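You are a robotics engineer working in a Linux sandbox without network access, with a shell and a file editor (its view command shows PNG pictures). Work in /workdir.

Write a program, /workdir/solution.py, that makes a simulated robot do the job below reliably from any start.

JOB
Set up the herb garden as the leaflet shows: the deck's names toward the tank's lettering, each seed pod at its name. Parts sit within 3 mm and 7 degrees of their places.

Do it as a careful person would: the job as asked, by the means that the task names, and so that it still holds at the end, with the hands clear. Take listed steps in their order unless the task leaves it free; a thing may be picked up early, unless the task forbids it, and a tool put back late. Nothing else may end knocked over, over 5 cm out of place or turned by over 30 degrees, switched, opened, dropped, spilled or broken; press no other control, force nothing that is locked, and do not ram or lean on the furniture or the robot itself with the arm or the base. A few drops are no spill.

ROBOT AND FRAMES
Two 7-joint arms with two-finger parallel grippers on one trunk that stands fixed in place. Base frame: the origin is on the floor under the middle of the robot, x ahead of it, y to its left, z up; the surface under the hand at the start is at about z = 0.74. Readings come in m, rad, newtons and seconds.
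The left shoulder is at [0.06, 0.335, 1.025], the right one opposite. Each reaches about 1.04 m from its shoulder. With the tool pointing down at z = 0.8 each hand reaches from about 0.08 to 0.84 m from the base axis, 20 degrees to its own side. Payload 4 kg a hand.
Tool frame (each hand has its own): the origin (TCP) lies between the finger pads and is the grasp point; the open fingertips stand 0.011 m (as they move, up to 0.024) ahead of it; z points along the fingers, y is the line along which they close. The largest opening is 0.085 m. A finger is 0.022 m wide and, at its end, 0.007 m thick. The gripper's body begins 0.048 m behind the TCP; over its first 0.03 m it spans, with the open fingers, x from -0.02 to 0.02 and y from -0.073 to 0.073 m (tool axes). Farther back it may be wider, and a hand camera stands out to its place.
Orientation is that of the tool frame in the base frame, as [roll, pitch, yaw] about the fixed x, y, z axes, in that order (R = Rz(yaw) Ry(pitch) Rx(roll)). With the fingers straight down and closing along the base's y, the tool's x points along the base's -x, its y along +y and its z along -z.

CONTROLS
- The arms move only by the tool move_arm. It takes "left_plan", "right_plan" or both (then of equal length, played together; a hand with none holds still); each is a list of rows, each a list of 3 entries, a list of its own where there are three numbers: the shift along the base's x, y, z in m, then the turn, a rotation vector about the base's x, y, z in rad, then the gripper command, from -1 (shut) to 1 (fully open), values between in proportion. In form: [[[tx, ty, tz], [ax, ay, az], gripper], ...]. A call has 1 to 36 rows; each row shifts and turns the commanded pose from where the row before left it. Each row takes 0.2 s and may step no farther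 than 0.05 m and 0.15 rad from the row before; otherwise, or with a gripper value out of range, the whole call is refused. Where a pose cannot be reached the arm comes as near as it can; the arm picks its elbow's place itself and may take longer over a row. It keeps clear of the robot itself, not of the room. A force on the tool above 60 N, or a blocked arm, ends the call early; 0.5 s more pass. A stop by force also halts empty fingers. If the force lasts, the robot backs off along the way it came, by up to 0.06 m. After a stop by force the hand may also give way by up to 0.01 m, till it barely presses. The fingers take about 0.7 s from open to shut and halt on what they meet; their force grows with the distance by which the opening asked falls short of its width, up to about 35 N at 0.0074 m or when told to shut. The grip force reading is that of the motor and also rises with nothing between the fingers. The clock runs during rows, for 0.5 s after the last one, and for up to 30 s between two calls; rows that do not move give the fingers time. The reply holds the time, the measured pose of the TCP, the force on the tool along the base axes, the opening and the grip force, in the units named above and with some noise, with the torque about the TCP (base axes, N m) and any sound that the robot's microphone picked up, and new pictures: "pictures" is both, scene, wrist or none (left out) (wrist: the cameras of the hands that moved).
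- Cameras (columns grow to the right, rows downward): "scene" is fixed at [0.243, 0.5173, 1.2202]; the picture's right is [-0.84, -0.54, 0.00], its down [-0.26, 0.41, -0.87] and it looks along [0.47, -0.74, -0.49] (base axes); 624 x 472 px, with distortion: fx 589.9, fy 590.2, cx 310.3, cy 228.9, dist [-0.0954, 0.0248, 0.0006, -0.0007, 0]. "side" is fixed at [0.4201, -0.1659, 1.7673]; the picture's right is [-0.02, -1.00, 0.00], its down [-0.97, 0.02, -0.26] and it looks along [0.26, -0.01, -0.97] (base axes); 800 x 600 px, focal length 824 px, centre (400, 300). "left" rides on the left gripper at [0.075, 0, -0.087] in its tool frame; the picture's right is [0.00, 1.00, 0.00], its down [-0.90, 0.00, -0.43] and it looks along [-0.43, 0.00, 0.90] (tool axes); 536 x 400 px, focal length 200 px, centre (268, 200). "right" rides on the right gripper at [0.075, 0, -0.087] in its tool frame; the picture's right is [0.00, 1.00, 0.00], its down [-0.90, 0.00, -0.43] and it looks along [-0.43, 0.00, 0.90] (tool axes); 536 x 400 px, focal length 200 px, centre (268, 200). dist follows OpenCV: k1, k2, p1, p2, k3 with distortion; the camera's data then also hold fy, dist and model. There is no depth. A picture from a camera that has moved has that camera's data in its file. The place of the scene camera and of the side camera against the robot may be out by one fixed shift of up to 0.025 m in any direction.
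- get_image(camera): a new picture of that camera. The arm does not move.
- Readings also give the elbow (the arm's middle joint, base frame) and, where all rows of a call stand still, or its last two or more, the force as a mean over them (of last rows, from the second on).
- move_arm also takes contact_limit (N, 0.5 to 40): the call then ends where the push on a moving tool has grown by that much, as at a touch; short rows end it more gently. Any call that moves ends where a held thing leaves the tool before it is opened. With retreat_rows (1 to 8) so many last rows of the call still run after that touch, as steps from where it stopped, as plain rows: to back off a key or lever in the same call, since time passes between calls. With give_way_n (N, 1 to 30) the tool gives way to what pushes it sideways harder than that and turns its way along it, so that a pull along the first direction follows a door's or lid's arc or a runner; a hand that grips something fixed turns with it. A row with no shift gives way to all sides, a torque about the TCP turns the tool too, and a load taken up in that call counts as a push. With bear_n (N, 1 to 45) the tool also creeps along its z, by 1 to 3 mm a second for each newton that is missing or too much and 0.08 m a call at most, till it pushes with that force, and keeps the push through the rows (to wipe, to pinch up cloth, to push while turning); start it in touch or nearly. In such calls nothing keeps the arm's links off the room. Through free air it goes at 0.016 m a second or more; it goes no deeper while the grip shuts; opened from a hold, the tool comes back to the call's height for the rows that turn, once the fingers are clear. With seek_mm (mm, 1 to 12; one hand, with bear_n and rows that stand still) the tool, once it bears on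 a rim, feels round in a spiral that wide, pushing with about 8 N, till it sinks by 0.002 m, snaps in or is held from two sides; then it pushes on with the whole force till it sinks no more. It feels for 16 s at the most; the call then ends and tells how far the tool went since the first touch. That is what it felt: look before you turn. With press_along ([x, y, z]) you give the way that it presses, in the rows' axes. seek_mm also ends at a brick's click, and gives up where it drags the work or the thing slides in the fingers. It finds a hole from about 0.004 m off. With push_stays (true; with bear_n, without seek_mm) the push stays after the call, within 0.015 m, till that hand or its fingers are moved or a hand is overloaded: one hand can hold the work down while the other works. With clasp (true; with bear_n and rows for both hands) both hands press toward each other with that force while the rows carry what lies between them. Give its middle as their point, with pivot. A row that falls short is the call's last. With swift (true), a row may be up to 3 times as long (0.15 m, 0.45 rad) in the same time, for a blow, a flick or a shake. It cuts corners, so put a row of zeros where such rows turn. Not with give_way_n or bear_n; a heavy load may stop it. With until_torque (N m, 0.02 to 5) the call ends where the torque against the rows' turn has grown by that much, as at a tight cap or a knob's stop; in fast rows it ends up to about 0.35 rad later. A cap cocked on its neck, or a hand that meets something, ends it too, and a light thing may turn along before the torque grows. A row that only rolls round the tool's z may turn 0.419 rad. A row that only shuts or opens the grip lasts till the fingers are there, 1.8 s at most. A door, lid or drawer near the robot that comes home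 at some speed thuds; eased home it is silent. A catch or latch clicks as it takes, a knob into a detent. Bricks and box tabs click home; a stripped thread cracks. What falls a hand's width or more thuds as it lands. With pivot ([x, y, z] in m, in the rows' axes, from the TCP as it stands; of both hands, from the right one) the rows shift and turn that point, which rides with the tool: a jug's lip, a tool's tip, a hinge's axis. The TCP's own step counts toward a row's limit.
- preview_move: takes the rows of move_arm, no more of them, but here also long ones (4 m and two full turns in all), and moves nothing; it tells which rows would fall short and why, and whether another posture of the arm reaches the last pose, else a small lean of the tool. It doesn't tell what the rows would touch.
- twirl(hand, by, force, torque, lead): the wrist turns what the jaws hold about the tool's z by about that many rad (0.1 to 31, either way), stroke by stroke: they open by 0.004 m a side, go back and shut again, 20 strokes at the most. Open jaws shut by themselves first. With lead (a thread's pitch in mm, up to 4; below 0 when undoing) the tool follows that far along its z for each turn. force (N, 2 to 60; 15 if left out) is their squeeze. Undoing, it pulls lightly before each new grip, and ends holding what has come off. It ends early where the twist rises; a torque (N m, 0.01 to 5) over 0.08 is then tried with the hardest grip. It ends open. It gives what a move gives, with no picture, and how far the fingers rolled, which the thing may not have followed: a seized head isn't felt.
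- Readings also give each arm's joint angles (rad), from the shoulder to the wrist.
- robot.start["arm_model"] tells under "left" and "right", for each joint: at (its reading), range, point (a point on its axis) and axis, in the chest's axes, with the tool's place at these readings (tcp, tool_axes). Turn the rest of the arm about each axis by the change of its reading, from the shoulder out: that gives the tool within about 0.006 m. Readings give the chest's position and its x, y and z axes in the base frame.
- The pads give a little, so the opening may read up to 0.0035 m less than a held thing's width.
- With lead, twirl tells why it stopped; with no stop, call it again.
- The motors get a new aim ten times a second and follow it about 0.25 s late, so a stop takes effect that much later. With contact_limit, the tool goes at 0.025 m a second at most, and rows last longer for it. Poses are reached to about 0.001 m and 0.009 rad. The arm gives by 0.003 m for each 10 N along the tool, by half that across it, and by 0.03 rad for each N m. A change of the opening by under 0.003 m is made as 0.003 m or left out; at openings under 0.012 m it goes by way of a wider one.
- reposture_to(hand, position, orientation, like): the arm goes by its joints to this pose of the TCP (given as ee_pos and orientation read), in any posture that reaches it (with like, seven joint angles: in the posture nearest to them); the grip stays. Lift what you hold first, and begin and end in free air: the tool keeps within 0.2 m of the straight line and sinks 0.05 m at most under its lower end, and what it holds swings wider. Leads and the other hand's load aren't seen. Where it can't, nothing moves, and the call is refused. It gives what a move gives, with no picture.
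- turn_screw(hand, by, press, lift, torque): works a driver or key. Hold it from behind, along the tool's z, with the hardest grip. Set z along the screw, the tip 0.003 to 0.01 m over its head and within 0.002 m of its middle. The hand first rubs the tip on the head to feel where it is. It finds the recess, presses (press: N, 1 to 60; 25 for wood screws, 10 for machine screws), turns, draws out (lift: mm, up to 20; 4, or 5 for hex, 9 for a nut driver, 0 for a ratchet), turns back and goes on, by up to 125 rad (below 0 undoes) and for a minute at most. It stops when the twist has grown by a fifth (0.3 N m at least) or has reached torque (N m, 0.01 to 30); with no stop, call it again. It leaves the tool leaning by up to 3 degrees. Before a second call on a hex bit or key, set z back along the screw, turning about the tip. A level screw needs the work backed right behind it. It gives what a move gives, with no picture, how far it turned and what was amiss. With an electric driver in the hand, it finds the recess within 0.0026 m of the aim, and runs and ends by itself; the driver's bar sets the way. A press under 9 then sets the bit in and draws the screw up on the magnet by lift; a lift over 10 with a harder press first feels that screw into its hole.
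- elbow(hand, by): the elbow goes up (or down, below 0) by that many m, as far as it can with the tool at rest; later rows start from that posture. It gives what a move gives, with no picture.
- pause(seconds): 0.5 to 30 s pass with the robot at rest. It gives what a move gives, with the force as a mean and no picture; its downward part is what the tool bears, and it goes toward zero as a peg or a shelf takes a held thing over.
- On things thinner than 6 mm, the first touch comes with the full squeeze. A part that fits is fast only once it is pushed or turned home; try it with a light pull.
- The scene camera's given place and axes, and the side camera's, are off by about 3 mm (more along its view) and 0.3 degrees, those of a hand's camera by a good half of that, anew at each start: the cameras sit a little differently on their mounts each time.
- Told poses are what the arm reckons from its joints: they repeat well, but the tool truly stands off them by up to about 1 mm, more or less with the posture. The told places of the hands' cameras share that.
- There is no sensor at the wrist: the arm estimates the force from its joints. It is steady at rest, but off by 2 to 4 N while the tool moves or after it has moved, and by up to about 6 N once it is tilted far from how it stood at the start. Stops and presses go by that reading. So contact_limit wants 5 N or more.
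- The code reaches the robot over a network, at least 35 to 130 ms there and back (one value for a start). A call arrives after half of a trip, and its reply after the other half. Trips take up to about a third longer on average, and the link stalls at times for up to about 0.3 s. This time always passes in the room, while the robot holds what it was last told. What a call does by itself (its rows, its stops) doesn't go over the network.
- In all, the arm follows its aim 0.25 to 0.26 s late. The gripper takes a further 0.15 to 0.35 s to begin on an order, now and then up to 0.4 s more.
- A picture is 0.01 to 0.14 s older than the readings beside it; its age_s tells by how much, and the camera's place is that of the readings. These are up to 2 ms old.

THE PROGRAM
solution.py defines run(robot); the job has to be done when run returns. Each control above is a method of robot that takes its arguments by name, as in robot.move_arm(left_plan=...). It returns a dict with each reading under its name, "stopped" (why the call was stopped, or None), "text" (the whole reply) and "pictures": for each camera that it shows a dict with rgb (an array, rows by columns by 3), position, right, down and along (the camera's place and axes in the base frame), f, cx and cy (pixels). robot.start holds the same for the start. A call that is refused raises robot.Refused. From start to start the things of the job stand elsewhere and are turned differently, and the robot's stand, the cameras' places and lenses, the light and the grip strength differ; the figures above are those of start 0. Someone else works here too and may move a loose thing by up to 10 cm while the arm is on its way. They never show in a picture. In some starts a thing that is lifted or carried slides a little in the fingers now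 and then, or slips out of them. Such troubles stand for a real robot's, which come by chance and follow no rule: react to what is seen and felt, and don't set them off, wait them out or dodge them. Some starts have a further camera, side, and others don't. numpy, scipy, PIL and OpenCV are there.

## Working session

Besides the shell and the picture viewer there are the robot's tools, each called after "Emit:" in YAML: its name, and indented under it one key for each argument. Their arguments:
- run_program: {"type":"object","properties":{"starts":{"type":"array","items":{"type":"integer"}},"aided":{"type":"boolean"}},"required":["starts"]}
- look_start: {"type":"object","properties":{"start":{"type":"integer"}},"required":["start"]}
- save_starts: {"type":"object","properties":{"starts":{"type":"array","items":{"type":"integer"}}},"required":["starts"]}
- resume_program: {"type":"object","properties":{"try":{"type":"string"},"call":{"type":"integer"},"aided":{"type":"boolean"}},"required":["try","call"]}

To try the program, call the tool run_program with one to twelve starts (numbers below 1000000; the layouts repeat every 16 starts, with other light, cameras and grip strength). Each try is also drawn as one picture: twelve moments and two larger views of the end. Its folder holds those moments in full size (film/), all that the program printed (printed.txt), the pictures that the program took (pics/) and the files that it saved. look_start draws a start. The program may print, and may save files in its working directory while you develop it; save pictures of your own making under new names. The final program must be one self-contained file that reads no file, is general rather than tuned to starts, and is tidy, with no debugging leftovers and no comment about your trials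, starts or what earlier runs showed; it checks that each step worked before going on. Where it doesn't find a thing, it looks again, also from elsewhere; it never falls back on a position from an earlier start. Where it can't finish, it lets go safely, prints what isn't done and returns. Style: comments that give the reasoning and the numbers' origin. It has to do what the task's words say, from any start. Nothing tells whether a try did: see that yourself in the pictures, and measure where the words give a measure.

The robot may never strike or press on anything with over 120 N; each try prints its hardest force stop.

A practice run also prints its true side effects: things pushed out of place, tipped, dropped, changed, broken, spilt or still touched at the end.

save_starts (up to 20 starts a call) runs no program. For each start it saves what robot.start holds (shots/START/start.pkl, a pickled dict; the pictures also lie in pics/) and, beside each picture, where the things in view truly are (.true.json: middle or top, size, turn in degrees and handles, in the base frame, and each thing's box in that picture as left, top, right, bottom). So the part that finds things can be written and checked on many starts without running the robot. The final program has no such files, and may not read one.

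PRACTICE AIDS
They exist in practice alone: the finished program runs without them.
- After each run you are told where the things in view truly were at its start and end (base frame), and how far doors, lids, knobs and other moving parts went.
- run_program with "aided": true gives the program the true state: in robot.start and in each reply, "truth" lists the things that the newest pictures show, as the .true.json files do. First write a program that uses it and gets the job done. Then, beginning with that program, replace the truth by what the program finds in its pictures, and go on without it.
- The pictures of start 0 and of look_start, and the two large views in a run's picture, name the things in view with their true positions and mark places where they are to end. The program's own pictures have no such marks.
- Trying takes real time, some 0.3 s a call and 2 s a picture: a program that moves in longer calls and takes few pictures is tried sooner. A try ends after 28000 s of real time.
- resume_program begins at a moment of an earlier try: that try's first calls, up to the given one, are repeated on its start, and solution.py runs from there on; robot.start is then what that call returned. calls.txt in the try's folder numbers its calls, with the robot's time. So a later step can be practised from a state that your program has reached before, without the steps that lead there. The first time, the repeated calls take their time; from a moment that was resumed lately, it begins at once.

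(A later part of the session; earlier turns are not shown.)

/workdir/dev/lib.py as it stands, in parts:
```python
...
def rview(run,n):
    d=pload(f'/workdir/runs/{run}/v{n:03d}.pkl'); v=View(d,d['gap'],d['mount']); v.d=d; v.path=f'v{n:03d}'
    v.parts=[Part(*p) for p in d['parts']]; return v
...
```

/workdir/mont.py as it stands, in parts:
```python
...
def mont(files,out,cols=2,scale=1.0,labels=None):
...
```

```bash
cd /workdir && cat src/50_arm.py src/60_plan.py
```

```text
# ---------------------------------------------------------------- one arm

ROW_SHIFT, ROW_TURN = 0.04, 0.14    # a little under what a row may step
WRIST_BACK, ARM_LENGTH = 0.31, 0.715    # from the arm model; stretched out, the arm is 0.735 long


class Arm:
    """Rows add up on the commanded pose, not on the measured one, so that pose is kept as aim."""

    def __init__(self, robot, name):
        self.robot, self.name = robot, name
        self.side = 1 if name == "left" else -1
        self.shoulder = np.add(robot.start["chest position"], robot.start["arm_model"][name]["point"][1])
        self.read(robot.start)
        self.aim, self.opening = self.pose, OPEN
        self.mount = np.eye(4)      # how the camera's true place differs from the told one

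    def read(self, reply):
        angles = Rotation.from_euler("xyz", reply[f"{self.name}_orientation"])
        self.pose = shift(reply[f"{self.name}_ee_pos"]) @ turn(angles.as_rotvec())
        self.gap = reply[f"{self.name}_finger_gap"]
        self.force = np.array(reply[f"{self.name}_wrist_force"])
        self.reply = reply

    def row(self, step=np.zeros(3), rotvec=np.zeros(3)):
        return [step.tolist(), rotvec.tolist(), float(np.clip(2 * self.opening / OPEN - 1, -1, 1))]

    def rows(self, poses, most_shift, most_turn=ROW_TURN):
        rows = []
        for start, end in zip([self.aim, *poses], poses):
            step, rotvec = end[:3, 3] - start[:3, 3], rotation_between(start, end)
            count = int(max(np.linalg.norm(step) / most_shift, np.linalg.norm(rotvec) / most_turn)) + 1
            rows += [self.row(step / count, rotvec / count)] * count
        return rows

    def play(self, rows, **options):
        """Runs rows. Tells whether they all ran; if not, the robot goes on from where it stands."""
        for first in range(0, len(rows), 36):
            self.read(self.robot.move_arm(**{f"{self.name}_plan": rows[first:first + 36]}, **options))
            if self.reply["stopped"] or "short" in self.reply["text"]:
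                self.aim = self.pose
                return False
        return True

    def move(self, *poses, step=ROW_SHIFT, **options):
        rows, self.aim = self.rows(poses, step), poses[-1]
        return self.play(rows, **options)

    def settle(self, pose, within=0.3 * MM):
        """The joints stick by about a millimetre, so the aim is moved till the reading is right."""
        for _ in range(5):
            miss, skew = pose[:3, 3] - self.pose[:3, 3], rotation_between(self.pose, pose)
            if np.linalg.norm(miss * [1, 1, 0.3]) < within and np.linalg.norm(skew) < 12 * within:
                break
            at = self.aim[:3, 3]
            self.move(shift(at + 0.7 * miss) @ turn(0.7 * skew) @ shift(-at) @ self.aim)

    def set_opening(self, opening):
        self.opening = opening
        self.play([self.row()])

    def look(self):
        self.play([self.row()], pictures="wrist")
        return View(self.reply["pictures"][self.name], self.gap, self.mount)

    def twist(self, pose):
        """How far the wrist is wound from the middle of its range; its stops are at 175 degrees.

        In the middle the camera faces away from the shoulder, and 15 degrees inward (joint readings).
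        """
        return wrap(azimuth_of(pose) - heading(pose[:3, 3] - self.shoulder) + self.side * 15 * DEG)

    def stretch(self, pose):
        return np.linalg.norm(apply(pose, -WRIST_BACK * Z) - self.shoulder)

    def route(self, start, end, level):
        """Up to the level, across, and down; the wrist turns the way that keeps it off its stops."""
        high = [shift(max(0, level - pose[2, 3]) * Z) @ pose for pose in (start, end)]
        here, there = (pose[:3, 3] for pose in high)
        swing = (self.twist(end) - self.twist(start)
                 + wrap(heading(there - self.shoulder) - heading(here - self.shoulder)))
        tilt = rotation_between(start, turn(-swing * Z) @ end)
        count = int(abs(swing) / (60 * DEG)) + 1
        across = [shift(here + share * (there - here)) @ turn(share * swing * Z) @ turn(share * tilt)
                  @ shift(-here) @ high[0] for share in np.arange(count + 1) / count]
        return across + [end]

    def can_follow(self, poses):
        try:
            reply = self.robot.preview_move(**{f"{self.name}_plan": self.rows(poses, 0.3, 1.2)})
        except self.robot.Refused:
            return False
        if "would fall short" in reply["text"]: note(reply["text"][:200])  #dev
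        return "would fall short" not in reply["text"]


# ---------------------------------------------------------------- choosing a grip

@dataclass
class Handling:
    floor: float        # the fingertips stay above this height on the part (mm), clear of what surrounds its seat
    widths: dict        # the camera's azimuth on the part (degrees) -> the width between the pads (mm)
    depth: float        # how far it sinks from the rim of its seat till it is home (mm)


HANDLING = {
    "pump": Handling(13, {0: 30, 90: 40}, 8),
    "deck": Handling(13, {90: 12, -90: 12}, 7),
    "basket": Handling(27, {0: 37}, 28),
    **{herb: Handling(33, {0: 23}, 34) for herb in HERBS},
    "dome": Handling(12, {0: 44}, 24),
    "post": Handling(120, {90: 22, 0: 14}, 35),
    "hood": Handling(5, {90: 32, -90: 32}, 24),
}
PLAY = 6 * MM       # each open pad passes the part at this distance
MOST_LEAN = 56 * DEG


def gripper_points(gap):
    """Points all over the gripper and its camera, in the tool frame."""
    camera = apply(CAMERA, [(x, y, z) for x in (-0.022, 0.022) for y in (-0.022, 0.022) for z in (-0.025, 0.003)])
    points = [a + share * (b - a) for block in gripper_blocks(gap) + [camera]
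              for i, a in enumerate(block) for b in block[:i] for share in np.linspace(0, 1, 7)]
    _, first = np.unique(np.round(np.array(points) / (4 * MM)), axis=0, return_index=True)
    return np.vstack([np.array(points)[first], *gripper_blocks(gap)[:2]])


def lowest(tool, gap):
    return min(apply(tool, block)[:, 2].min() for block in gripper_blocks(gap))


def crowding(points, parts):
    """A cost that grows as the points come near the parts; infinite within a millimetre."""
    cost = 0
    for part in parts:
        local = apply(inverse(part.pose), points)
        for solid in part.shape.solids:
            if solid.distance(local.mean(0)) < 0.17:    # no point is farther from their middle
                distance = solid.distance(local).min()
                cost += np.exp(-distance / (3 * MM)) if distance > MM else np.inf
    return 6 * cost


def grips(kind):
    """The tool poses, in the part's frame, at which it can be held, each with the width there."""
    for azimuth, width in HANDLING[kind].widths.items():
        for lean in (*range(-30, 31, 6), -60, -52, -45, -38, 38, 45, 52, 60):
            pad = tool_pose(0 * Z, azimuth * DEG, lean * DEG) @ shift((10 * MM - tip_reach(width * MM)) * Z)
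            yield lifted(pad, HANDLING[kind].floor * MM - lowest(pad, width * MM)), width * MM


def strain(arm, tool, level):
    """A cost for how awkward a pose, and the spot above it at travel level, are for the arm."""
    stretch = max(arm.stretch(tool), arm.stretch(lifted(tool, max(0, level - tool[2, 3]))))
    lean = np.arccos(np.clip(-tool[2, 2], -1, 1))
    if stretch > ARM_LENGTH or lean > MOST_LEAN or abs(arm.twist(tool)) > 168 * DEG:
        return np.inf
    return (0.4 * (lean / (20 * DEG)) ** 2 + ramp(stretch, ARM_LENGTH - 0.03, ARM_LENGTH) ** 2
            + ramp(abs(arm.twist(tool)), 120 * DEG, 168 * DEG) ** 2)


@dataclass
class Plan:
    cost: float
    arm: Arm
    width: float
    pick: np.ndarray    # tool poses
    put: np.ndarray
    goal: np.ndarray    # where the part then stands; the same as the target but for its symmetry


def travel_level(parts, hanging=0.0):
    """The TCP's height at which the fingers, and what hangs from them, pass over everything."""
    return max([TABLE_Z + 60 * MM] + [part.top for part in parts]) + max(hanging, tip_reach(0)) + 25 * MM


def plans(arms, part, target, parts):
    """All ways to take a part and set it down at the target, the best first."""
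    others = [other for other in parts if other is not part]
    turns, found, bodies = symmetries(part.kind), [], {}
    for arm in arms:
        for grip, width in grips(part.kind):
            if width not in bodies:
                bodies[width] = np.vstack([gripper_points(width + 2 * PLAY), *gripper_blocks(width + 2 * MM)[:2]])
            level = travel_level(others, grip[2, 3])
            puts = {}
            for one in turns:
                pick = part.pose @ one @ grip
                if abs(pick[2, 1]) > 0.15 or strain(arm, pick, level) == np.inf:    # the jaws have to close level
                    continue
                pick = lifted(pick, max(0, TABLE_Z + 2 * MM - lowest(pick, width)))
                cost = strain(arm, pick, level) + crowding(apply(pick, bodies[width]), others)
                cost += 0.1 * abs(arm.twist(pick) - arm.twist(arm.aim))
                if cost == np.inf:
                    continue
                held = inverse(part.pose @ one) @ pick
                key = tuple(np.round(held[:3, 3] / MM))
                if key not in puts:
                    puts[key] = []
                    for goal in (target @ other for other in turns if other[2, 2] > 0):
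                        put = goal @ held
                        put_cost = strain(arm, put, level)
                        if put_cost < np.inf:
                            put_cost += crowding(apply(lifted(put, 4 * MM), bodies[width]), others)
                        if put_cost < np.inf:
                            puts[key].append((put_cost, put, goal))
                found += [Plan(cost + put_cost + 0.2 * abs(arm.twist(put) - arm.twist(pick)),
                               arm, width, pick, put, goal) for put_cost, put, goal in puts[key]]
    return sorted(found, key=lambda plan: plan.cost)
```

```bash
cd /workdir && cat src/70_job.py dev/hooks.py dev/aid.py dev/lib.py /tmp/t4.py /tmp/t2.py
```

```text
# ---------------------------------------------------------------- the job

TOUCH = 8       # N; the force reading wanders by 2 to 4 N while the tool moves


@dataclass
class Seat:
    support: Part
    offset: np.ndarray      # the seated part's pose on its support

    @property
    def pose(self):
        return self.support.pose @ self.offset


class Job:
    def __init__(self, robot):
        self.right, self.left = self.arms = Arm(robot, "right"), Arm(robot, "left")
        self.parts = []

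    def all_of(self, kind):
        return [part for part in self.parts if part.kind == kind]

    def but(self, *parts):
        return [other for other in self.parts if other not in parts]

    def park(self, arm):
        rest = tool_pose((0.42, 0.40 * arm.side, 1.02), 0, 0)
        if np.linalg.norm(arm.aim[:3, 3] - rest[:3, 3]) > 0.03:
            rest = tool_pose(rest[:3, 3], azimuth_of(arm.aim) - 0.5 * arm.twist(arm.aim), 0)
            arm.move(*arm.route(arm.aim, rest, travel_level(self.parts)))

    def travel(self, arm, end, level=None):
        self.park(self.left if arm is self.right else self.right)
        return arm.move(*arm.route(arm.aim, end, level or travel_level(self.parts)))

    def survey(self):
        views = []
        for arm, spots in ((self.left, ((0.44, 0.18), (0.62, 0.18), (0.60, -0.03), (0.44, -0.03))),
                           (self.right, ((0.44, -0.26), (0.62, -0.26), (0.62, -0.50), (0.44, -0.50)))):
            for spot in spots:
                self.travel(arm, tool_pose((*spot, TABLE_Z + 0.2), 0, 22 * DEG))
                views.append((arm, arm.look()))
        return views

    def calibrate(self, arm):
        deck, views = self.all_of("deck")[0], []
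        for azimuth, lean in ((110, 0), (20, 18), (-70, 0)):
            tool = tool_pose(deck.middle + 0.075 * Z, -arm.side * azimuth * DEG, lean * DEG)
            self.travel(arm, tool)
            views.append(arm.look())
        arm.mount, found = fit_mount(deck, views, self.but(deck))
        deck.pose = found.pose
        note("mount", arm.name, desc(arm.mount), round(found.match, 2), vs(deck))  #dev

    def refit(self, part, view, slack, reaches=(6, 4, 3, 2, 2)):
        found = fit(part.shape, part.pose, [view], slack, others=self.but(part), reaches=reaches)
        note(" refit", part.kind, f"m {found.match:.2f} n {found.count} moved", dpose(part.pose, found.pose), vs(Part(part.kind, found.pose)))  #dev
        if found.match > 0.4:
            part.pose = found.pose
        return found.match > 0.4

    def in_hand(self, arm, part, hold, view):
        slack = np.array([3 * MM, 0.5 * MM, 2 * MM, 0.5 * DEG, 3 * DEG, 0.5 * DEG])
        found = fit(part.shape, view.tool @ hold, [view], slack, view.tool[:3, :3], self.but(part))
        new = inverse(view.tool) @ found.pose
        note(" held", part.kind, f"m {found.match:.2f} n {found.count} moved", dpose(hold, new), vs(Part(part.kind, found.pose)), "was", vs(Part(part.kind, view.tool @ hold)))  #dev
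        hold = slid(arm, part, hold, view)  #dev
        part.pose = view.tool @ hold
        return hold

    def install(self, part, seat):
        handling = HANDLING[part.kind]
        sync(self)  #dev
        for plan in plans(self.arms, part, seat.pose, self.parts)[:10]:
            arm = plan.arm
            self.park(self.left if arm is self.right else self.right)
            hold = inverse(plan.pick) @ part.pose
            level = travel_level(self.but(part), (inverse(plan.goal) @ plan.put)[2, 3])
            if arm.can_follow(arm.route(arm.aim, plan.pick, level)[1:] + arm.route(plan.pick, plan.put, level)):
                break
            note("preview refuses", plan.cost)  #dev
        note("==", part.kind, arm.name, f"cost {plan.cost:.1f}", tdesc(arm, plan.pick), "->", tdesc(arm, plan.put), arm.reply["time_s"])  #dev
        like = inverse(hold) @ inverse(plan.put) @ plan.goal
        arm.opening = plan.width + 2 * PLAY
        self.travel(arm, lifted(plan.pick, travel_level(self.parts) - plan.pick[2, 3]))
        view = arm.look()
        if not self.refit(part, view, standing(8 * MM, 8 * DEG), (10, 8, 6, 4, 3, 2)):
            sync(self)  #dev
            return False
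        arm.move(part.pose @ inverse(hold), step=0.01, contact_limit=TOUCH)
        arm.settle(part.pose @ inverse(hold), 0.6 * MM)
        self.refit(part, arm.look(), standing(3 * MM, 3 * DEG))
        arm.settle(part.pose @ inverse(hold), 0.6 * MM)
        arm.set_opening(0)
        note(" gap", arm.gap, arm.force, arm.reply[arm.name + "_gripper_force"])  #dev
        wanted, hold = hold, inverse(arm.pose) @ part.pose
        hold = shift((apply(wanted, part.shape.solids[0].centre) - apply(hold, part.shape.solids[0].centre)) * Y) @ hold
        part.pose = part.pose @ like
        hold = hold @ like
        arm.look()  #dev
        arm.move(lifted(arm.aim, level - arm.aim[2, 3]), step=0.02)
        hold = self.in_hand(arm, part, hold, arm.look())
        goal = plan.goal
        if not self.travel(arm, lifted(goal @ inverse(hold), handling.depth * MM + 20 * MM), level) or arm.gap < plan.width - 6 * MM:
            note("LOST", arm.gap, arm.reply["stopped"], vs(part))  #dev
            arm.look()
            arm.set_opening(0.05)
            lost(self, arm, part)  #dev
            return False
        for height in (6, 3):
            view = arm.look()
            hold = self.in_hand(arm, part, hold, view)
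            self.refit(seat.support, view, standing(2 * MM, 1 * DEG))
            goal = nearest_like(part.kind, seat.pose, goal)
            put = goal @ inverse(hold)
            arm.move(lifted(put, (handling.depth + height) * MM))
            arm.settle(lifted(put, (handling.depth + height) * MM))
        rise = 0
        body = gripper_points(plan.width)
        while crowding(apply(lifted(put, rise - 0.5 * MM), body), self.but(part)) == np.inf and rise < 6 * MM:
            rise += MM
        f0 = arm.force  #dev
        arm.move(lifted(arm.aim, put[2, 3] - arm.pose[2, 3] + (rise or -4 * MM)), step=2 * MM, contact_limit=TOUCH)
        note(" down", f"rise {rise / MM:.0f}", dpose(put, arm.pose, True), arm.force - f0, arm.reply["stopped"], sounds(arm), vs(Part(part.kind, goal)))  #dev
        arm.look()  #dev
        if part.kind == 'hood':  #dev
            arm.move(lifted(arm.aim, -8 * MM), step=1 * MM, contact_limit=12)  #dev
            note(" push", dpose(put, arm.pose, True), arm.force - f0, arm.reply["stopped"], sounds(arm), vs(Part(part.kind, goal)))  #dev
        arm.set_opening(plan.width + 8 * MM)
        part.pose = goal
        arm.move(lifted(arm.aim, travel_level(self.parts) - arm.aim[2, 3]), step=0.02)
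        self.refit(part, arm.look(), standing(2 * MM, 2 * DEG))
        part.pose = nearest_like(part.kind, part.pose, seat.pose)
        part.placed = True
        return True

    def assemble(self):
        shots = self.survey()
        views = [view for _, view in shots]
        self.parts = find("deck", 1, [resting("deck", np.eye(4), TABLE_Z)], views, [])
        for arm in self.arms:
            self.calibrate(arm)
        for arm, view in shots:
            view.remount(arm.mount)
        for kind, count in KIT.items():
            self.parts += find(kind, count - len(self.all_of(kind)), [resting(kind, usual_rest(kind), TABLE_Z)], views, self.parts)
        note(LAST)  #dev
        for p in self.parts: note(p.kind, vs(p))  #dev
        fill_in(self)  #dev
        tank, deck, post = (self.all_of(kind)[0] for kind in ("tank", "deck", "post"))
        baskets = sorted(self.all_of("basket"), key=lambda part: -part.pose[0, 3])
        steps = [(self.all_of("pump")[0], Seat(tank, shift(4 * MM * Z))), (deck, Seat(tank, shift(53 * MM * Z)))]
        steps += [(basket, Seat(deck, shift(np.array([*hole, PLATE - 28]) * MM))) for basket, hole in zip(baskets, HOLES)]
        steps += [(self.all_of(herb)[0], Seat(basket, shift(4 * MM * Z))) for herb, basket in zip(HERBS, baskets)]
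        steps += [(dome, Seat(basket, shift(28 * MM * Z))) for dome, basket in zip(self.all_of("dome"), baskets)]
        steps += [(post, Seat(tank, shift(np.array([*SOCKET, 25]) * MM)))]
        steps += [(hood, Seat(post, shift(136 * MM * Z))) for hood in self.all_of("hood")]
        for part, seat in steps:
            self.install(part, seat) or part.placed or self.install(part, seat)
        for arm in self.arms:
            self.park(arm)


def run(robot):
    Job(robot).assemble()


# ======== development hooks (not part of the final program)
import pickle, time as _time
np.set_printoptions(precision=1, suppress=True, linewidth=200)
DEV = dict(n=0, truth=None)
PUSH = True
import re
def note(*a): print(re.sub(r'stopped in row (\d+) \(\w+ hand\): the force on the tool changed by as much as was asked; the commanded pose now lies on the row.s line, as far along as the tool got',r'TOUCH\1',' '.join(map(str,a))))
def desc(T):
    e=Rotation.from_matrix(T[:3,:3]).as_euler('xyz')/DEG
    return f"[{T[0,3]*1000:.1f} {T[1,3]*1000:.1f} {T[2,3]*1000:.1f} | {e[0]:.1f} {e[1]:.1f} {e[2]:.1f}]"
def dpose(a,b,short=False):
    return f"{(b[:3,3]-a[:3,3])*1000}{rotation_between(a,b)/DEG}".replace('  ',' ')
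def tdesc(arm,T): return f"az {azimuth_of(T)/DEG%360:.0f} lean {np.arcsin(T[2,0])/DEG:.0f} tw {arm.twist(T)/DEG:.0f} st {arm.stretch(T):.3f}"
def sounds(arm): return [l for l in arm.reply['text'].split('\n') if 'sound' in l]
def tkind(t):
    n=t['name'].split(); return n[0] if n[1]=='pod' else n[1]
def vs(part):
    T=[t for t in DEV['truth'] or [] if tkind(t)==part.kind]
    if not T: return desc(part.pose)
    c=part.shape.corners; mid=apply(part.pose,(c.min(0)+c.max(0))/2)
    t=min(T,key=lambda t:np.linalg.norm(mid-t['centre']))
    tilt=np.degrees(np.arccos(np.clip(part.pose[2,2],-1,1)))
    return f"<est-true {(mid-t['centre'])*1000} yaw {heading(part.pose[:3,0])/DEG:.1f}/{t['yaw']:.0f} tilt {tilt:.1f}/{t['tilt']} z {t['foot_top_z']}>".replace('  ',' ')
_read=Arm.read
def _read2(self,reply):
    _read(self,reply)
    if reply.get('truth'): DEV['truth']=reply['truth']
    if reply.get('stopped') or 'short' in reply['text'] or sounds(self): note('   !',self.name,reply['time_s'],reply.get('stopped'),[l for l in reply['text'].split('\n') if 'short' in l or 'sound' in l])
Arm.read=_read2
_look=Arm.look
def _look2(self):
    v=_look(self); pic=self.reply['pictures'][self.name]; job=DEV.get('job')
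    d=dict(pic); d['rgb']=cv2.imencode('.png',pic['rgb'])[1]
    d.update(tool=self.pose,gap=self.gap,hand=self.name,truth=self.reply.get('truth'),tag='',mount=self.mount,time=self.reply['time_s'],
             parts=[(p.kind,p.pose,p.placed) for p in job.parts] if job else [])
    pickle.dump(d,open(f"v{DEV['n']:03d}.pkl",'wb')); print(f"  (v{DEV['n']:03d})",end=''); DEV['n']+=1
    return v
Arm.look=_look2
_init=Job.__init__
def _init2(self,robot): _init(self,robot); DEV['job']=self
Job.__init__=_init2
_run=run
def run(robot):
    try: _run(robot)
    finally: print('-'*1500)
def flat(x,y,yaw,z=0.74): return shift(x,y,z)@turn(yaw*DEG*Z)
def from_truth(T):
    out=[]
    for t in T:
        k=tkind(t); c=t['centre']; P=flat(c[0],c[1],t['yaw'],t['foot_top_z'][0])
        if k=='tank': P=P@shift(0,-0.013,0)
        if k=='post': P=flat(c[0],c[1],t['yaw']+90,c[2])@turn(-90*DEG*Y)@turn(90*DEG*Z)@shift(0,0,-0.08)
        out.append(Part(k,P))
    return out
def tcentre(part):
    c=part.shape.corners; mid=apply(part.pose,(c.min(0)+c.max(0))/2)
    T=[t for t in DEV['truth'] if tkind(t)==part.kind]
    return mid,(min(T,key=lambda t:np.linalg.norm(mid-t['centre'])) if T else None)
def fill_in(job):
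    for q in from_truth(DEV['truth']):
        c=[p for p in job.all_of(q.kind) if np.linalg.norm(p.middle-q.middle)<0.008]
        if not c: print('MISSED',q.kind,desc(q.pose)); job.parts.append(q)
    T=from_truth(DEV['truth'])
    for p in list(job.parts):
        if p.kind!='hood' and not any(q.kind==p.kind and np.linalg.norm(p.middle-q.middle)<0.008 for q in T): print('FALSE',p.kind,desc(p.pose)); job.parts.remove(p)
    for p in job.parts:
        if p.kind!='hood': p.index=min([i for i in range(len(T)) if T[i].kind==p.kind],key=lambda i:np.linalg.norm(T[i].middle-p.middle))
def sync(job):
    new=from_truth(DEV['truth'])
    for p in job.parts:
        if p.kind=='hood': continue
        q=new[p.index]
        if not p.placed and np.linalg.norm(p.middle-q.middle)>0.006: print('MOVED',p.kind,desc(p.pose),desc(q.pose),DEV['truth'][p.index]['tilt']); p.pose=q.pose
def slid(arm,part,hold,view):
    if part.kind=='hood': return hold
    c=part.shape.corners; mid=apply(view.tool@hold,(c.min(0)+c.max(0))/2); t=DEV['truth'][part.index]; e=t['centre']-mid
    tilt=np.degrees(np.arccos(np.clip((view.tool@hold)[2,2],-1,1)))
    if np.linalg.norm(e)>2.2*MM or abs(t['tilt']-tilt)>2.5 and abs(180-t['tilt']-tilt)>2.5:
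        print('SLIDE',part.kind,'world',e*1000,'tool',view.tool[:3,:3].T@e*1000,'tilt',round(tilt,1),t['tilt'],'yaw',t['yaw'],'gap',arm.gap)
        if np.linalg.norm(e)>2.2*MM: return inverse(view.tool)@shift(e)@view.tool@hold
    return hold
def lost(job,arm,part):
    arm.play([arm.row()]*10); 
    if part.kind!='hood': print('LIES',DEV['truth'][part.index]); c=np.array(DEV['truth'][part.index]['centre'])
    else: c=part.middle
    if c[2]>0.7:
        for dx,dy in((-0.06,0),(-0.1,0.07),(-0.1,-0.07)):
            job.travel(arm,tool_pose((min(c[0]+dx,0.66),c[1]+dy,0.92),0,20*DEG)); arm.look()
    if part.kind=='hood' or c[2]<0.7 or DEV['truth'][part.index]['tilt']>5 and part.kind!='post': part.placed=True
import sys,glob,json,os,pickle
sys.path.insert(0,'/workdir/dev'); sys.path.insert(0,'/workdir')
for _f in sorted(glob.glob('/workdir/src/[0-9]*.py')): exec(compile(open(_f).read(),_f,'exec'),globals())
from util import load
from mont import mont
np.set_printoptions(precision=4, suppress=True, linewidth=170)
_CAM=np.array([[0,1,0],[-0.903,0,-0.4296],[-0.4296,0,0.903]])
def tool_of(c):
    A=unit(np.array([c[k] for k in('right','down','along')]))
    R=Rotation.from_matrix(A.T@np.linalg.inv(_CAM.T)).as_matrix()
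    T=np.eye(4);T[:3,:3]=R;T[:3,3]=c['position']-R@np.array([0.0748,0,-0.0877]); return T
def lview(path,gap=0.0852,mount=np.eye(4)):
    c=load(path); v=View(c,gap,mount); v.path=path; return v
def flat(x,y,yaw,z=0.74): return shift(x,y,z)@turn(yaw*DEG*Z)
def desc(T):
    e=Rotation.from_matrix(T[:3,:3]).as_euler('xyz')/DEG
    return f"[{T[0,3]*1000:.1f} {T[1,3]*1000:.1f} {T[2,3]*1000:.1f}] rpy[{e[0]:.1f} {e[1]:.1f} {e[2]:.1f}]"
def draw(view,items,scale=4,pad=14,others=(),full=False,gamma=0.8):
    im=cv2.resize((255*(view.rgb[:,:,::-1]/255)**gamma).astype(np.uint8),None,fx=scale,fy=scale,interpolation=cv2.INTER_CUBIC)
    allp=[]
    for shape,pose in items:
        for g in visible_edges(shape,pose,view,others):
            paint,P,O=g[:3]
            off,n,s=find_edges(view,paint,P,O,2); q=view.project(P); allp.append(q)
            for a,o,k in zip(q,off,s):
                cv2.circle(im,tuple(np.round((a+0.5)*scale-0.5).astype(int)),1,(0,255,0) if k>0.2 and abs(o)<1 else (0,0,255) if k>0.2 else (255,0,255),-1)
    if allp and not full:
        q=np.vstack(allp); lo=np.maximum(q.min(0)-pad,0).astype(int)*scale; hi=(q.max(0)+pad).astype(int)*scale
        im=im[lo[1]:hi[1],lo[0]:hi[0]]
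    return im
def pload(f):
    d=pickle.load(open(f,'rb')); d['rgb']=cv2.imdecode(d['rgb'],1); return d
def pview(f,mount=np.eye(4)):
    d=pload(f); v=View(d,d['gap'],mount); v.d=d; v.path=os.path.basename(f); return v
def rview(run,n):
    d=pload(f'/workdir/runs/{run}/v{n:03d}.pkl'); v=View(d,d['gap'],d['mount']); v.d=d; v.path=f'v{n:03d}'
    v.parts=[Part(*p) for p in d['parts']]; return v
def crop(v,c=(268,230),r=(90,80),s=3):
    im=v.rgb[max(0,c[1]-r[1]):c[1]+r[1],max(0,c[0]-r[0]):c[0]+r[0],::-1]
    return cv2.resize((255*(im/255)**0.8).astype(np.uint8),None,fx=s,fy=s,interpolation=cv2.INTER_CUBIC)
import sys,time; sys.path.insert(0,'/workdir/dev')
from lib import *
from ba import from_truth
import tr; os.chdir('/workdir')
def test(V,truth,name):
    parts=[]; LAST.clear(); t0=time.time()
    for k,n in KIT.items(): parts+=find(k,n,[resting(k,usual_rest(k),TABLE_Z)],V,parts)
    T=from_truth(truth); out=[]
    for (k,m) in LAST:
        e=[]
        for p in parts:
            if p.kind==k and k!='hood':
                q=min([q for q in T if q.kind==k],key=lambda q:np.linalg.norm(q.middle-p.middle))
                e.append(f"{np.linalg.norm(q.middle-p.middle)*1000:.1f}"+(f"/{np.linalg.norm(rotation_between(p.pose,nearest_like(k,q.pose,p.pose)))/DEG:.0f}" if k not in ROUND else ''))
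        out.append(f"{k}{m}{','.join(e)}".replace(' ','').replace('0.','.'))
    print(name,f'{time.time()-t0:.0f}s',' '.join(out))
    return parts
if __name__=='__main__':
    V=[rview('007_start0',n) for n in range(5)]; test(V,V[0].d['truth'],'r7')
    for s in sys.argv[1:]:
        st=pickle.load(open(f'shots/{s}/start.pkl','rb'))
        test([View(st['pictures'][h],OPEN) for h in('left','right')],tr.truth(s),s)
import sys,time; sys.path.insert(0,'/workdir/dev')
from lib import *
from ba import from_truth
import tr; os.chdir('/workdir')
class R: pass
for s in [int(a) for a in sys.argv[1:]]:
    r=R(); r.start=pickle.load(open(f'shots/{s}/start.pkl','rb'))
    arms=[Arm(r,'right'),Arm(r,'left')]
    parts=[Part(p.kind,p.pose) for p in from_truth(tr.truth(s))]
    parts.append(Part('hood',flat(0.5375,-0.58,180)))
    K=lambda k:[p for p in parts if p.kind==k]
    T=K('tank')[0].pose; D=T@shift(0,0,0.052)
    steps=[(K('pump')[0],T@shift(0,0,.003)),(K('deck')[0],D)]
    B=sorted(K('basket'),key=lambda p:-p.pose[0,3])
    H=[D@shift(h[0]*MM,h[1]*MM,-0.017) for h in HOLES]
    steps+=list(zip(B,H))+[(K(k)[0],h@shift(0,0,.008)) for k,h in zip(HERBS,H)]+[(p,h@shift(0,0,.028)) for p,h in zip(K('dome'),H)]
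    steps+=[(K('post')[0],T@shift(0,.069,.003)),(K('hood')[0],T@shift(0,.069,.143))]
    print('start',s)
    for p,t in steps:
        t0=time.time(); P=plans(arms,p,t,parts); 
        if P:
            b=P[0]; f=lambda T:f"az {azimuth_of(T)/DEG%360:4.0f} lean {np.arcsin(T[2,0])/DEG:4.0f} tw {b.arm.twist(T)/DEG:4.0f} st {b.arm.stretch(T):.3f}"
            if len(sys.argv)<4 or b.cost>4: print(f' {p.kind:7s}{len(P):5d} {b.cost:5.2f} {b.arm.name:5s} w{b.width*1000:.0f} {f(b.pick)} -> {f(b.put)} {time.time()-t0:.1f}s'); 
            b.arm.aim=b.put
        else: print(' NONE',p.kind,p.pose[:2,3],t[:2,3])
        p.pose=t
```

```bash
cd /workdir && ls runs && head -c 6000 runs/008_start3/printed.txt; echo; cat mont.py tr.py; cat shots/3/pics/*side*.true.json | head -c 2500
```

```text
002_start0
003_start0
003_start1
004_start0
006_start0
007_start0
008_start1
008_start2
008_start3
008_start4
008_start5
008_start6
  (v000)  (v001)  (v002)  (v003)  (v004)  (v005)  (v006)  (v007)  (v008)  (v009)  (v010)mount right [0.5 -1.3 -1.7 | -0.0 0.0 -0.1] 1.0 <est-true [-0.8 -0.3 0.5] yaw -84.7/-85 tilt 0.0/0 z [0.74, 0.769]>
  (v011)  (v012)  (v013)mount left [-0.5 -0.3 -2.7 | 0.0 0.0 -0.2] 0.99 <est-true [ 0.6 -0.6 0.5] yaw -84.5/-85 tilt 0.0/0 z [0.74, 0.769]>
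[('deck', [0.36, 0.86, 0.1, 0.19, 0.13, 0.35]), ('tank', [0.69, 0.79, 0.1, 0.1, 0.06, 0.05]), ('deck', [0.08, 0.07, 0.09, 0.08, 0.12]), ('hood', [0.94, 0.88, 0.5, 0.13, 0.13, 0.15]), ('post', [0.92, 0.2, 0.24, 0.28, 0.09, 0.13]), ('pump', [0.02, 0.04, 0.03, 0.04, 0.42, 0.05]), ('basket', [0.84, 0.69, 0.87, 0.88, 0.18, 0.21, 0.14, 0.17, 0.07]), ('dome', [1.0, 1.0, 0.69, 1.0, 0.29, 0.28, 0.25, 0.16, 0.19]), ('basil', [0.84, 0.15]), ('dill', [0.91, 0.13]), ('chive', [0.86, 0.13]), ('thyme', [0.94])]
deck <est-true [ 0.6 -0.6 0.5] yaw -84.5/-85 tilt 0.0/0 z [0.74, 0.769]>
tank <est-true [0.1 0.8 0. ] yaw -92.7/-93 tilt 0.0/0 z [0.74, 0.8]>
hood [637.0 -621.4 740.0 | 0.0 0.0 164.1]
post <est-true [-0.9 -0.2 -0. ] yaw 169.1/-11 tilt 90.0/90 z [0.74, 0.754]>
basket <est-true [ 0.1 -0.3 0.1] yaw 0.0/-80 tilt 0.0/0 z [0.74, 0.778]>
basket <est-true [-0.2 0.4 0.1] yaw 0.0/-98 tilt 0.0/0 z [0.74, 0.778]>
basket <est-true [-1.3 -0.2 0.1] yaw 0.0/-120 tilt 0.0/0 z [0.74, 0.778]>
basket <est-true [-1.4 0.3 0.1] yaw -0.0/-85 tilt 0.0/0 z [0.74, 0.778]>
dome <est-true [-1.1 0.2 0.5] yaw 0.0/-104 tilt 0.0/0 z [0.74, 0.777]>
dome <est-true [-0.3 -0.5 0.5] yaw -0.0/-74 tilt 0.0/0 z [0.74, 0.777]>
dome <est-true [-0.7 0.6 0.5] yaw -0.0/-78 tilt 0.0/0 z [0.74, 0.777]>
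dome <est-true [-0.6 0.3 0.5] yaw 0.0/-83 tilt 0.0/0 z [0.74, 0.777]>
basil <est-true [-0.1 -0.2 -0.1] yaw -0.0/-96 tilt 0.0/0 z [0.74, 0.788]>
dill <est-true [-1.  0.1 -0.1] yaw 0.0/-92 tilt 0.0/0 z [0.74, 0.788]>
chive <est-true [-1.1 0.3 -0.1] yaw -0.0/-125 tilt 0.0/0 z [0.74, 0.788]>
thyme <est-true [-1. -0.2 -0.1] yaw -0.0/-102 tilt 0.0/0 z [0.74, 0.788]>
MISSED pump [531.0 71.0 740.0 | 0.0 0.0 -79.0]
== pump right cost 0.9 az 11 lean 6 tw -45 st 0.596 -> az 357 lean 6 tw -33 st 0.643 51.0
  (v014) refit pump m 0.59 n 75 moved [-0. -0.3 0. ][-0.  0. -0.2] <est-true [-0. -0.3 -0.5] yaw -79.2/-79 tilt 0.0/0 z [0.74, 0.786]>
  (v015) refit pump m 0.85 n 73 moved [-0.  0.1 0. ][ 0. -0. -0.2] <est-true [-0. -0.1 -0.5] yaw -79.4/-79 tilt 0.0/0 z [0.74, 0.786]>
 gap 0.04 [-1.7 -2.3  0.3] 25.7
  (v016)  (v017) held pump m 0.89 n 50 moved [ 0.9 -0.1 -1. ][ 0.1 -0.5 -0. ] <est-true [0.3 0.7 0.9] yaw -79.4/-79 tilt 0.6/0 z [0.825, 0.871]> was <est-true [-0.6 0.5 -0.2] yaw -79.5/-79 tilt 0.2/0 z [0.825, 0.871]>
  (v018) held pump m 0.72 n 50 moved [ 0.9 -0.2 -1.1][ 0.1 -0.6 -0. ] <est-true [0.1 0.6 1.2] yaw -92.8/-93 tilt 0.5/0 z [0.772, 0.818]> was <est-true [-0.9 0.5 -0. ] yaw -92.9/-93 tilt 0.1/0 z [0.772, 0.818]>
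 refit tank m 0.94 n 185 moved [-1.3 0.1 -0. ][-0. -0. -0.2] <est-true [-1.2 0.9 -0. ] yaw -92.9/-93 tilt 0.0/0 z [0.74, 0.8]>
  (v019) held pump m 0.43 n 50 moved [ 0.3 0.1 -0.4][-0. -0.6 0. ] <est-true [-0.2 0.4 0.5] yaw -92.9/-93 tilt 0.5/0 z [0.758, 0.805]> was <est-true [-0.6 0.5 0.1] yaw -92.9/-93 tilt 0.1/0 z [0.758, 0.805]>
 refit tank m 0.89 n 170 moved [ 0. -0.1 -0. ][ 0. -0. -0.] <est-true [-1.2 0.8 -0. ] yaw -92.9/-93 tilt 0.0/0 z [0.74, 0.8]>
 down rise 0 [0.3 0.3 0.1][0. 0.1 0. ] [-0.5 -0.1  7.7] None [] <est-true [-0.3 0.4 -0.5] yaw -92.9/-93 tilt 0.0/0 z [0.744, 0.79]>
  (v020)  (v021) refit pump m 0.60 n 65 moved [0.8 0.5 0. ][ 0. 0. -0.] <est-true [-0.4 0.9 -0.5] yaw -92.9/-93 tilt 0.0/0 z [0.744, 0.79]>
== deck right cost 0.0 az 5 lean -0 tw -31 st 0.544 -> az 357 lean 0 tw -33 st 0.681 108.3
  (v022) refit deck m 0.99 n 427 moved [-1.5 0.5 0. ][-0. -0. -0.2] <est-true [-0.9 -0.2 0.5] yaw -84.7/-85 tilt 0.0/0 z [0.74, 0.769]>
  (v023) refit deck m 0.95 n 355 moved [ 0.1 -0.1 0. ][-0. 0. 0.] <est-true [-0.9 -0.3 0.5] yaw -84.7/-85 tilt 0.0/0 z [0.74, 0.769]>
 gap 0.0119 [ 1.6 -1.5  0.2] 25.6
  (v024)  (v025) held deck m 0.95 n 373 moved [ 0.1 -0.1 -0.1][ 0.1 -0.1 0. ] <est-true [-1.1 -0.1 -0.2] yaw -84.7/-85 tilt 0.6/0 z [0.825, 0.855]> was <est-true [-1.2 -0.2 -0.3] yaw -84.7/-85 tilt 0.5/0 z [0.825, 0.855]>
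  (v026) held deck m 0.56 n 373 moved [ 0.1 -0.1 -0.1][ 0.1 -0.1 0. ] <est-true [-1.2 0.6 0.6] yaw -93.0/-93 tilt 0.2/0 z [0.82, 0.849]> was <est-true [-1.4 0.5 0.5] yaw -93.0/-93 tilt 0.2/0 z [0.82, 0.849]>
 refit tank m 0.95 n 77 moved [-0.2 0.1 -0. ][-0. -0. 0.] <est-true [-1.4 0.8 -0. ] yaw -92.9/-93 tilt 0.0/0 z [0.74, 0.8]>
  (v027) held deck m 0.55 n 372 moved [ 0.1 -0. -0.1][ 0.1 -0.1 0. ] <est-true [-0.6 0.5 -0.3] yaw -93.0/-93 tilt 0.1/0 z [0.806, 0.835]> was <est-true [-0.6 0.5 -0.4] yaw -93.0/-93 tilt 0.2/0 z [0.806, 0.835]>
 refit tank m 0.90 n 76 moved [-0.1 -0.  0. ][ 0. 0. -0.] <est-true [-1.4 0.8 -0. ] yaw -92.9/-93 tilt 0.0/0 z [0.74, 0.8]>
 down rise 0 [0.8 0.3 0.1][-0.1 0. -0.1] [-2.   1.5  3.9] None [] <est-true [-1.5 0.5 0.5] yaw -92.9/-93 tilt 0.0/0 z [0.793, 0.822]>
  (v028)  (v029) refit deck m 0.85 n 400 moved [0.5 0.1 0. ][-0.  0. -0.1] <est-true [-1.  0.5 0.5] yaw -93.0/-93 tilt 0.0/0 z [0.793, 0.822]>
== basket left cost 3.7 az 345 lean 18 tw 17 st 0.652 -> az 327 lean 18 tw 13 st 0.680 73.2
  (v030) refit basket m 0.99 n 72 moved [ 1.6 -0.3 0. ][-0. 0. 0.] <est-true [ 0.3 -0.5 0.1] yaw 0.0/-120 tilt 0.0/0 z [0.74, 0.778]>
  (v031) refit basket m 0.91 n 72 moved [ 0.1 0.6 -0. ][-0. 0. 0.] <est-true [0.4 0. 0.1] yaw 0.0/-120 tilt 0.0/0 z [0.74, 0.778]>
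 gap 0.0367 [-0.1  0.2  1.6] 25.6
  (v032)  (v033) held basket m 0.89 n 60 moved [-0.7 0.1 -0.7][ 0. -1.3 0. ] <est-true [1.2 0.5 1.1] yaw -15.1/-120 tilt 1.3/0 z [0.847, 0.885]> was <est-true [1.6 0.5 0.7] yaw -15.1/-120 tilt 0.2/0 z [0.847, 0.885]>
  (v034) held basket m 0.77 n 60 moved [-0.6 0. -0.2][-0. -0.6 -0. ] <est-true [ 1.4 -0.5 0.8] yaw -33.1/-138 tilt 0.6/0 z [0.824, 0.862]> was <est-true [ 1.8 -0.7 0.8] yaw -33.1/-138 tilt 0.0/0 z [0.824, 0.862]>
 refit deck m 0.80 n 355 moved [ 1.8 -0.7 0.
import sys,cv2,numpy as np
def mont(files,out,cols=2,scale=1.0,labels=None):
    ims=[cv2.imread(f) if isinstance(f,str) else f for f in files]
    ims=[cv2.resize(i,None,fx=scale,fy=scale,interpolation=cv2.INTER_CUBIC if scale>1 else cv2.INTER_AREA) for i in ims]
    h=max(i.shape[0] for i in ims);w=max(i.shape[1] for i in ims)
    rows=(len(ims)+cols-1)//cols
    o=np.zeros((rows*h,cols*w,3),np.uint8)
    for k,i in enumerate(ims):
        r,c=divmod(k,cols);o[r*h:r*h+i.shape[0],c*w:c*w+i.shape[1]]=i
        t=labels[k] if labels else (files[k][-30:] if isinstance(files[k],str) else str(k))
        cv2.putText(o,t,(c*w+3,r*h+14),0,0.5,(0,255,255),1)
    cv2.imwrite(out,o)
if __name__=='__main__':
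    mont(sys.argv[4:],sys.argv[1],int(sys.argv[2]),float(sys.argv[3]))
import json,glob,pickle,numpy as np
def truth(s):
    T={}
    for f in glob.glob(f'shots/{s}/pics/*.true.json'):
        for t in json.load(open(f))['things']:
            T[(t['name'],tuple(t['centre']))]=t
    return [T[k] for k in sorted(T)]
if __name__=='__main__':
  for s in range(16):
    st=pickle.load(open(f'shots/{s}/start.pkl','rb'))
    print('---',s,list(st['pictures']),st['left_ee_pos'],st['right_ee_pos'],st['chest position'],[ (c,p['rgb'].shape,p['f']) for c,p in st['pictures'].items()])
    d={}
    for t in truth(s): d.setdefault(t['name'],[]).append((*t['centre'][:2],int(t['yaw'])))
    print('  '.join(f"{k.split()[0] if 'pod' in k else k.split()[-1]}:{' '.join(str(x).replace(' ','') for x in v)}" for k,v in d.items()))
    print('  z',truth(s)[0]['foot_top_z'], set((t['name'],tuple(t['size'])) for t in truth(s)) if s<1 else '')
{"time_s": 0.0, "things": [{"name": "garden tank", "centre": [0.722, -0.164, 0.77], "size": [0.27, 0.136, 0.06], "yaw": -93.0, "tilt": 0, "foot_top_z": [0.74, 0.8], "box": [315, 213, 499, 336]}, {"name": "water pump", "centre": [0.531, 0.071, 0.763], "size": [0.04, 0.03, 0.046], "yaw": -79.0, "tilt": 0, "foot_top_z": [0.74, 0.786], "box": [208, 340, 241, 364]}, {"name": "planting deck", "centre": [0.562, -0.138, 0.754], "size": [0.27, 0.11, 0.029], "yaw": -85.0, "tilt": 0, "foot_top_z": [0.74, 0.769], "box": [269, 337, 457, 416]}, {"name": "grow basket", "centre": [0.668, 0.042, 0.759], "size": [0.036, 0.036, 0.038], "yaw": -80.0, "tilt": 0, "foot_top_z": [0.74, 0.778], "box": [254, 256, 279, 279]}, {"name": "basil pod", "centre": [0.46, -0.431, 0.764], "size": [0.023, 0.023, 0.048], "yaw": -96.0, "tilt": 0, "foot_top_z": [0.74, 0.788], "box": [534, 473, 555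, 490]}, {"name": "grow dome", "centre": [0.626, -0.365, 0.758], "size": [0.044, 0.044, 0.037], "yaw": -78.0, "tilt": 0, "foot_top_z": [0.74, 0.777], "box": [504, 344, 536, 376]}, {"name": "grow basket", "centre": [0.66, 0.132, 0.759], "size": [0.036, 0.036, 0.038], "yaw": -98.0, "tilt": 0, "foot_top_z": [0.74, 0.778], "box": [196, 247, 222, 274]}, {"name": "dill pod", "centre": [0.565, -0.341, 0.764], "size": [0.023, 0.023, 0.048], "yaw": -92.0, "tilt": 0, "foot_top_z": [0.74, 0.788], "box": [488, 385, 508, 404]}, {"name": "grow dome", "centre": [0.616, -0.453, 0.758], "size": [0.044, 0.044, 0.037], "yaw": -74.0, "tilt": 0, "foot_top_z": [0.74, 0.777], "box": [560, 365, 594, 396]}, {"name": "grow basket", "centre": [0.762, 0.059, 0.759], "size": [0.036, 0.036, 0.038], "yaw": -85.0, "tilt": 0, "foot_top_z": [0.74, 0.778], "box": [261, 198, 286, 225]}, {"name": "chive pod", "centre": [0.511, -0.343, 0.764], "size": [0.023, 0.023, 0.048], "yaw": -125.0, "tilt": 0, "foot_top_z": [0.74, 0.788], "box": [482, 423, 501, 440]}, {"name": "grow dome", "centre": [0.77, -0.375, 0.758], "size": [0.044, 0.044, 0.037], "yaw": -83.0, "tilt": 0, "foot_top_z": [0.74, 0.777], "box": [529, 256, 561, 288]}, {"name": "grow basket", "centre": [0.777, 0.121, 0.759], "size": [0.036, 0.036, 0.038], "yaw": -120.0, "tilt": 0, "foot_top_z": [0.74, 0.778], "box": [226, 181, 251, 208]}, {"name": "thyme pod", "centre": [0.552, -0.398, 0.764], "size": [0.023, 0.023, 0.048], "yaw": -102.0, "tilt": 0, "foot_top_z": [0.74, 0.788], "box": [524, 404, 545, 422]}, {"name": "grow dome", "centre": [0.698, -0.399, 0.758], "size": [0.044, 0.044, 
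```

View /workdir/start0/pics/000_side.png

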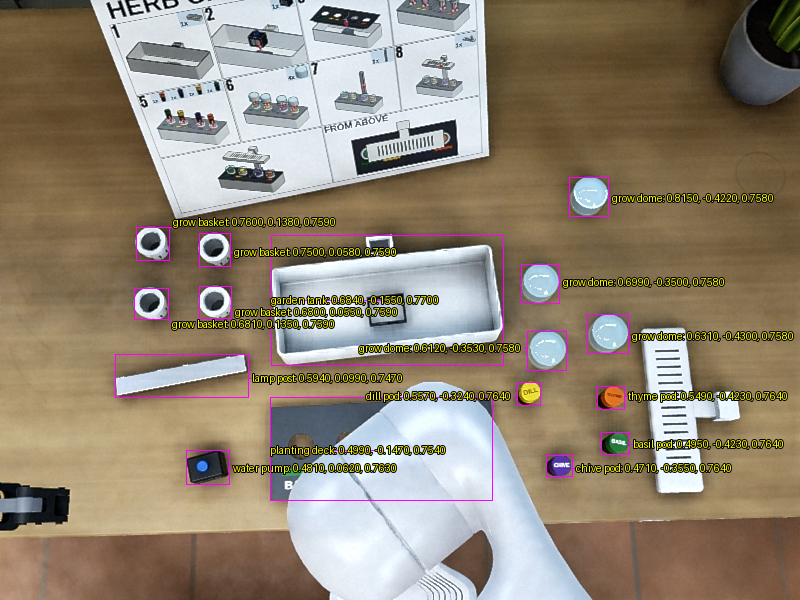

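```bash
cd /workdir && cat > /tmp/m1.py <<'E'
import sys; sys.path.insert(0,'/workdir/dev')
from lib import *
os.chdir('/workdir')
run=sys.argv[1]; ns=[int(a) for a in sys.argv[3:]]
mont([rview(run,n).rgb[:,:,::-1].astype(np.uint8) for n in ns],'v/m.png',int(sys.argv[2]),1.0,[str(n) for n in ns])
E
python /tmp/m1.py 008_start4 3 0 1 2 3 4 5 6 7 8; grep -h -A0 "^\[('deck" runs/008_start*/printed.txt
```

```text
[('deck', [0.3, 0.67, 0.09, 0.13, 0.15, 0.34]), ('tank', [0.74, 0.54, 0.16, 0.74, 0.01, 0.01]), ('deck', [0.11, 0.05, 0.08, 0.1, 0.08]), ('hood', [0.72, 0.1, 0.14, 0.07, 0.1, 0.09]), ('post', [0.31, 0.27, 0.26, 0.26, 0.26, 0.28]), ('pump', [0.56, 0.51, 0.02, 0.04, 0.55, 0.07]), ('basket', [0.67, 0.95, 0.93, 0.62, 0.13, 0.09, 0.07, 0.09, 0.0]), ('dome', [0.94, 0.96, 0.82, 0.92, 0.27, 0.19, 0.17, 0.22, 0.23]), ('basil', [0.81, 0.12]), ('dill', [0.87, 0.1]), ('chive', [0.8, 0.13]), ('thyme', [0.91])]
--
[('deck', [0.34, 0.79, 0.13, 0.22, 0.13, 0.24]), ('tank', [0.7, 0.91, 0.17, 0.1, 0.24, 0.11]), ('deck', [0.11, 0.1, 0.08, 0.12, 0.09]), ('hood', [0.98, 0.87, 0.2, 0.53, 0.15, 0.17]), ('post', [0.99, 0.2, 0.28, 0.31, 0.22, 0.32]), ('pump', [0.11, 0.06, 0.58, 0.12, 0.01, 0.09]), ('basket', [0.85, 0.97, 0.97, 0.89, 0.18, 0.19, 0.21, 0.18, 0.1]), ('dome', [1.0, 1.0, 1.0, 1.0, 0.24, 0.26, 0.17, 0.24, 0.22]), ('basil', [0.76, 0.14]), ('dill', [0.88, 0.16]), ('chive', [0.82, 0.18]), ('thyme', [0.95])]
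--
[('deck', [0.36, 0.86, 0.1, 0.19, 0.13, 0.35]), ('tank', [0.69, 0.79, 0.1, 0.1, 0.06, 0.05]), ('deck', [0.08, 0.07, 0.09, 0.08, 0.12]), ('hood', [0.94, 0.88, 0.5, 0.13, 0.13, 0.15]), ('post', [0.92, 0.2, 0.24, 0.28, 0.09, 0.13]), ('pump', [0.02, 0.04, 0.03, 0.04, 0.42, 0.05]), ('basket', [0.84, 0.69, 0.87, 0.88, 0.18, 0.21, 0.14, 0.17, 0.07]), ('dome', [1.0, 1.0, 0.69, 1.0, 0.29, 0.28, 0.25, 0.16, 0.19]), ('basil', [0.84, 0.15]), ('dill', [0.91, 0.13]), ('chive', [0.86, 0.13]), ('thyme', [0.94])]
--
[('deck', [0.36, 0.93, 0.13, 0.33, 0.14, 0.24]), ('tank', [0.16, 0.12, 0.1, 0.36, 0.35, 0.19]), ('deck', [0.06, 0.07, 0.01, 0.0, 0.01]), ('hood', [0.08, 0.06, 0.08, 0.06, 0.01, 0.06]), ('post', [0.33, 0.22, 0.16, 0.25, 0.85, 0.33]), ('pump', [0.01, 0.07, 0.04, 0.31, 0.23, 0.06]), ('basket', [0.94, 0.94, 0.93, 0.99, 0.09, 0.33, 0.12, 0.0, 0.0]), ('dome', [1.0, 0.99, 1.0, 0.15, 0.21, 0.32, 0.34, 0.27, 1.0]), ('basil', [0.84, 0.18]), ('dill', [0.9, 0.15]), ('chive', [0.87, 0.16, 0.21]), ('thyme', [0.93])]
--
[('deck', [0.21, 0.59, 0.13, 0.3, 0.08, 0.21]), ('tank', [0.88, 0.7, 0.13, 0.15, 0.13, 0.08]), ('deck', [0.06, 0.06, 0.06, 0.05, 0.07]), ('hood', [0.95, 0.87, 0.13, 0.08, 0.1, 0.18]), ('post', [0.99, 0.21, 0.28, 0.35, 0.31, 0.14]), ('pump', [0.55, 0.02, 0.54, 0.99, 0.04, 0.57]), ('basket', [0.88, 0.96, 0.96, 0.82, 0.17, 0.18, 0.13, 0.18, 0.15]), ('dome', [1.0, 0.75, 1.0, 1.0, 0.15, 0.15, 0.2, 0.19, 0.25]), ('basil', [0.85, 0.13]), ('dill', [0.88, 0.11]), ('chive', [0.71, 0.12]), ('thyme', [0.89])]
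--
[('deck', [0.33, 0.82, 0.11, 0.21, 0.1, 0.2]), ('tank', [0.91, 0.65, 0.37, 0.39, 0.07, 0.26]), ('deck', [0.08, 0.09, 0.08, 0.07, 0.05]), ('hood', [0.14, 0.17, 0.95, 0.06, 0.07, 0.1]), ('post', [0.27, 0.27, 0.26, 0.2, 0.29, 0.97]), ('pump', [0.05, 0.08, 0.05, 0.01, 0.08, 0.03]), ('basket', [0.95, 0.94, 0.92, 0.82, 0.18, 0.21, 0.09, 0.2, 0.14]), ('dome', [1.0, 1.0, 1.0, 1.0, 0.21, 0.21, 0.28, 0.25, 0.21]), ('basil', [0.73, 0.13]), ('dill', [0.88, 0.17]), ('chive', [0.83, 0.17]), ('thyme', [0.82])]
```

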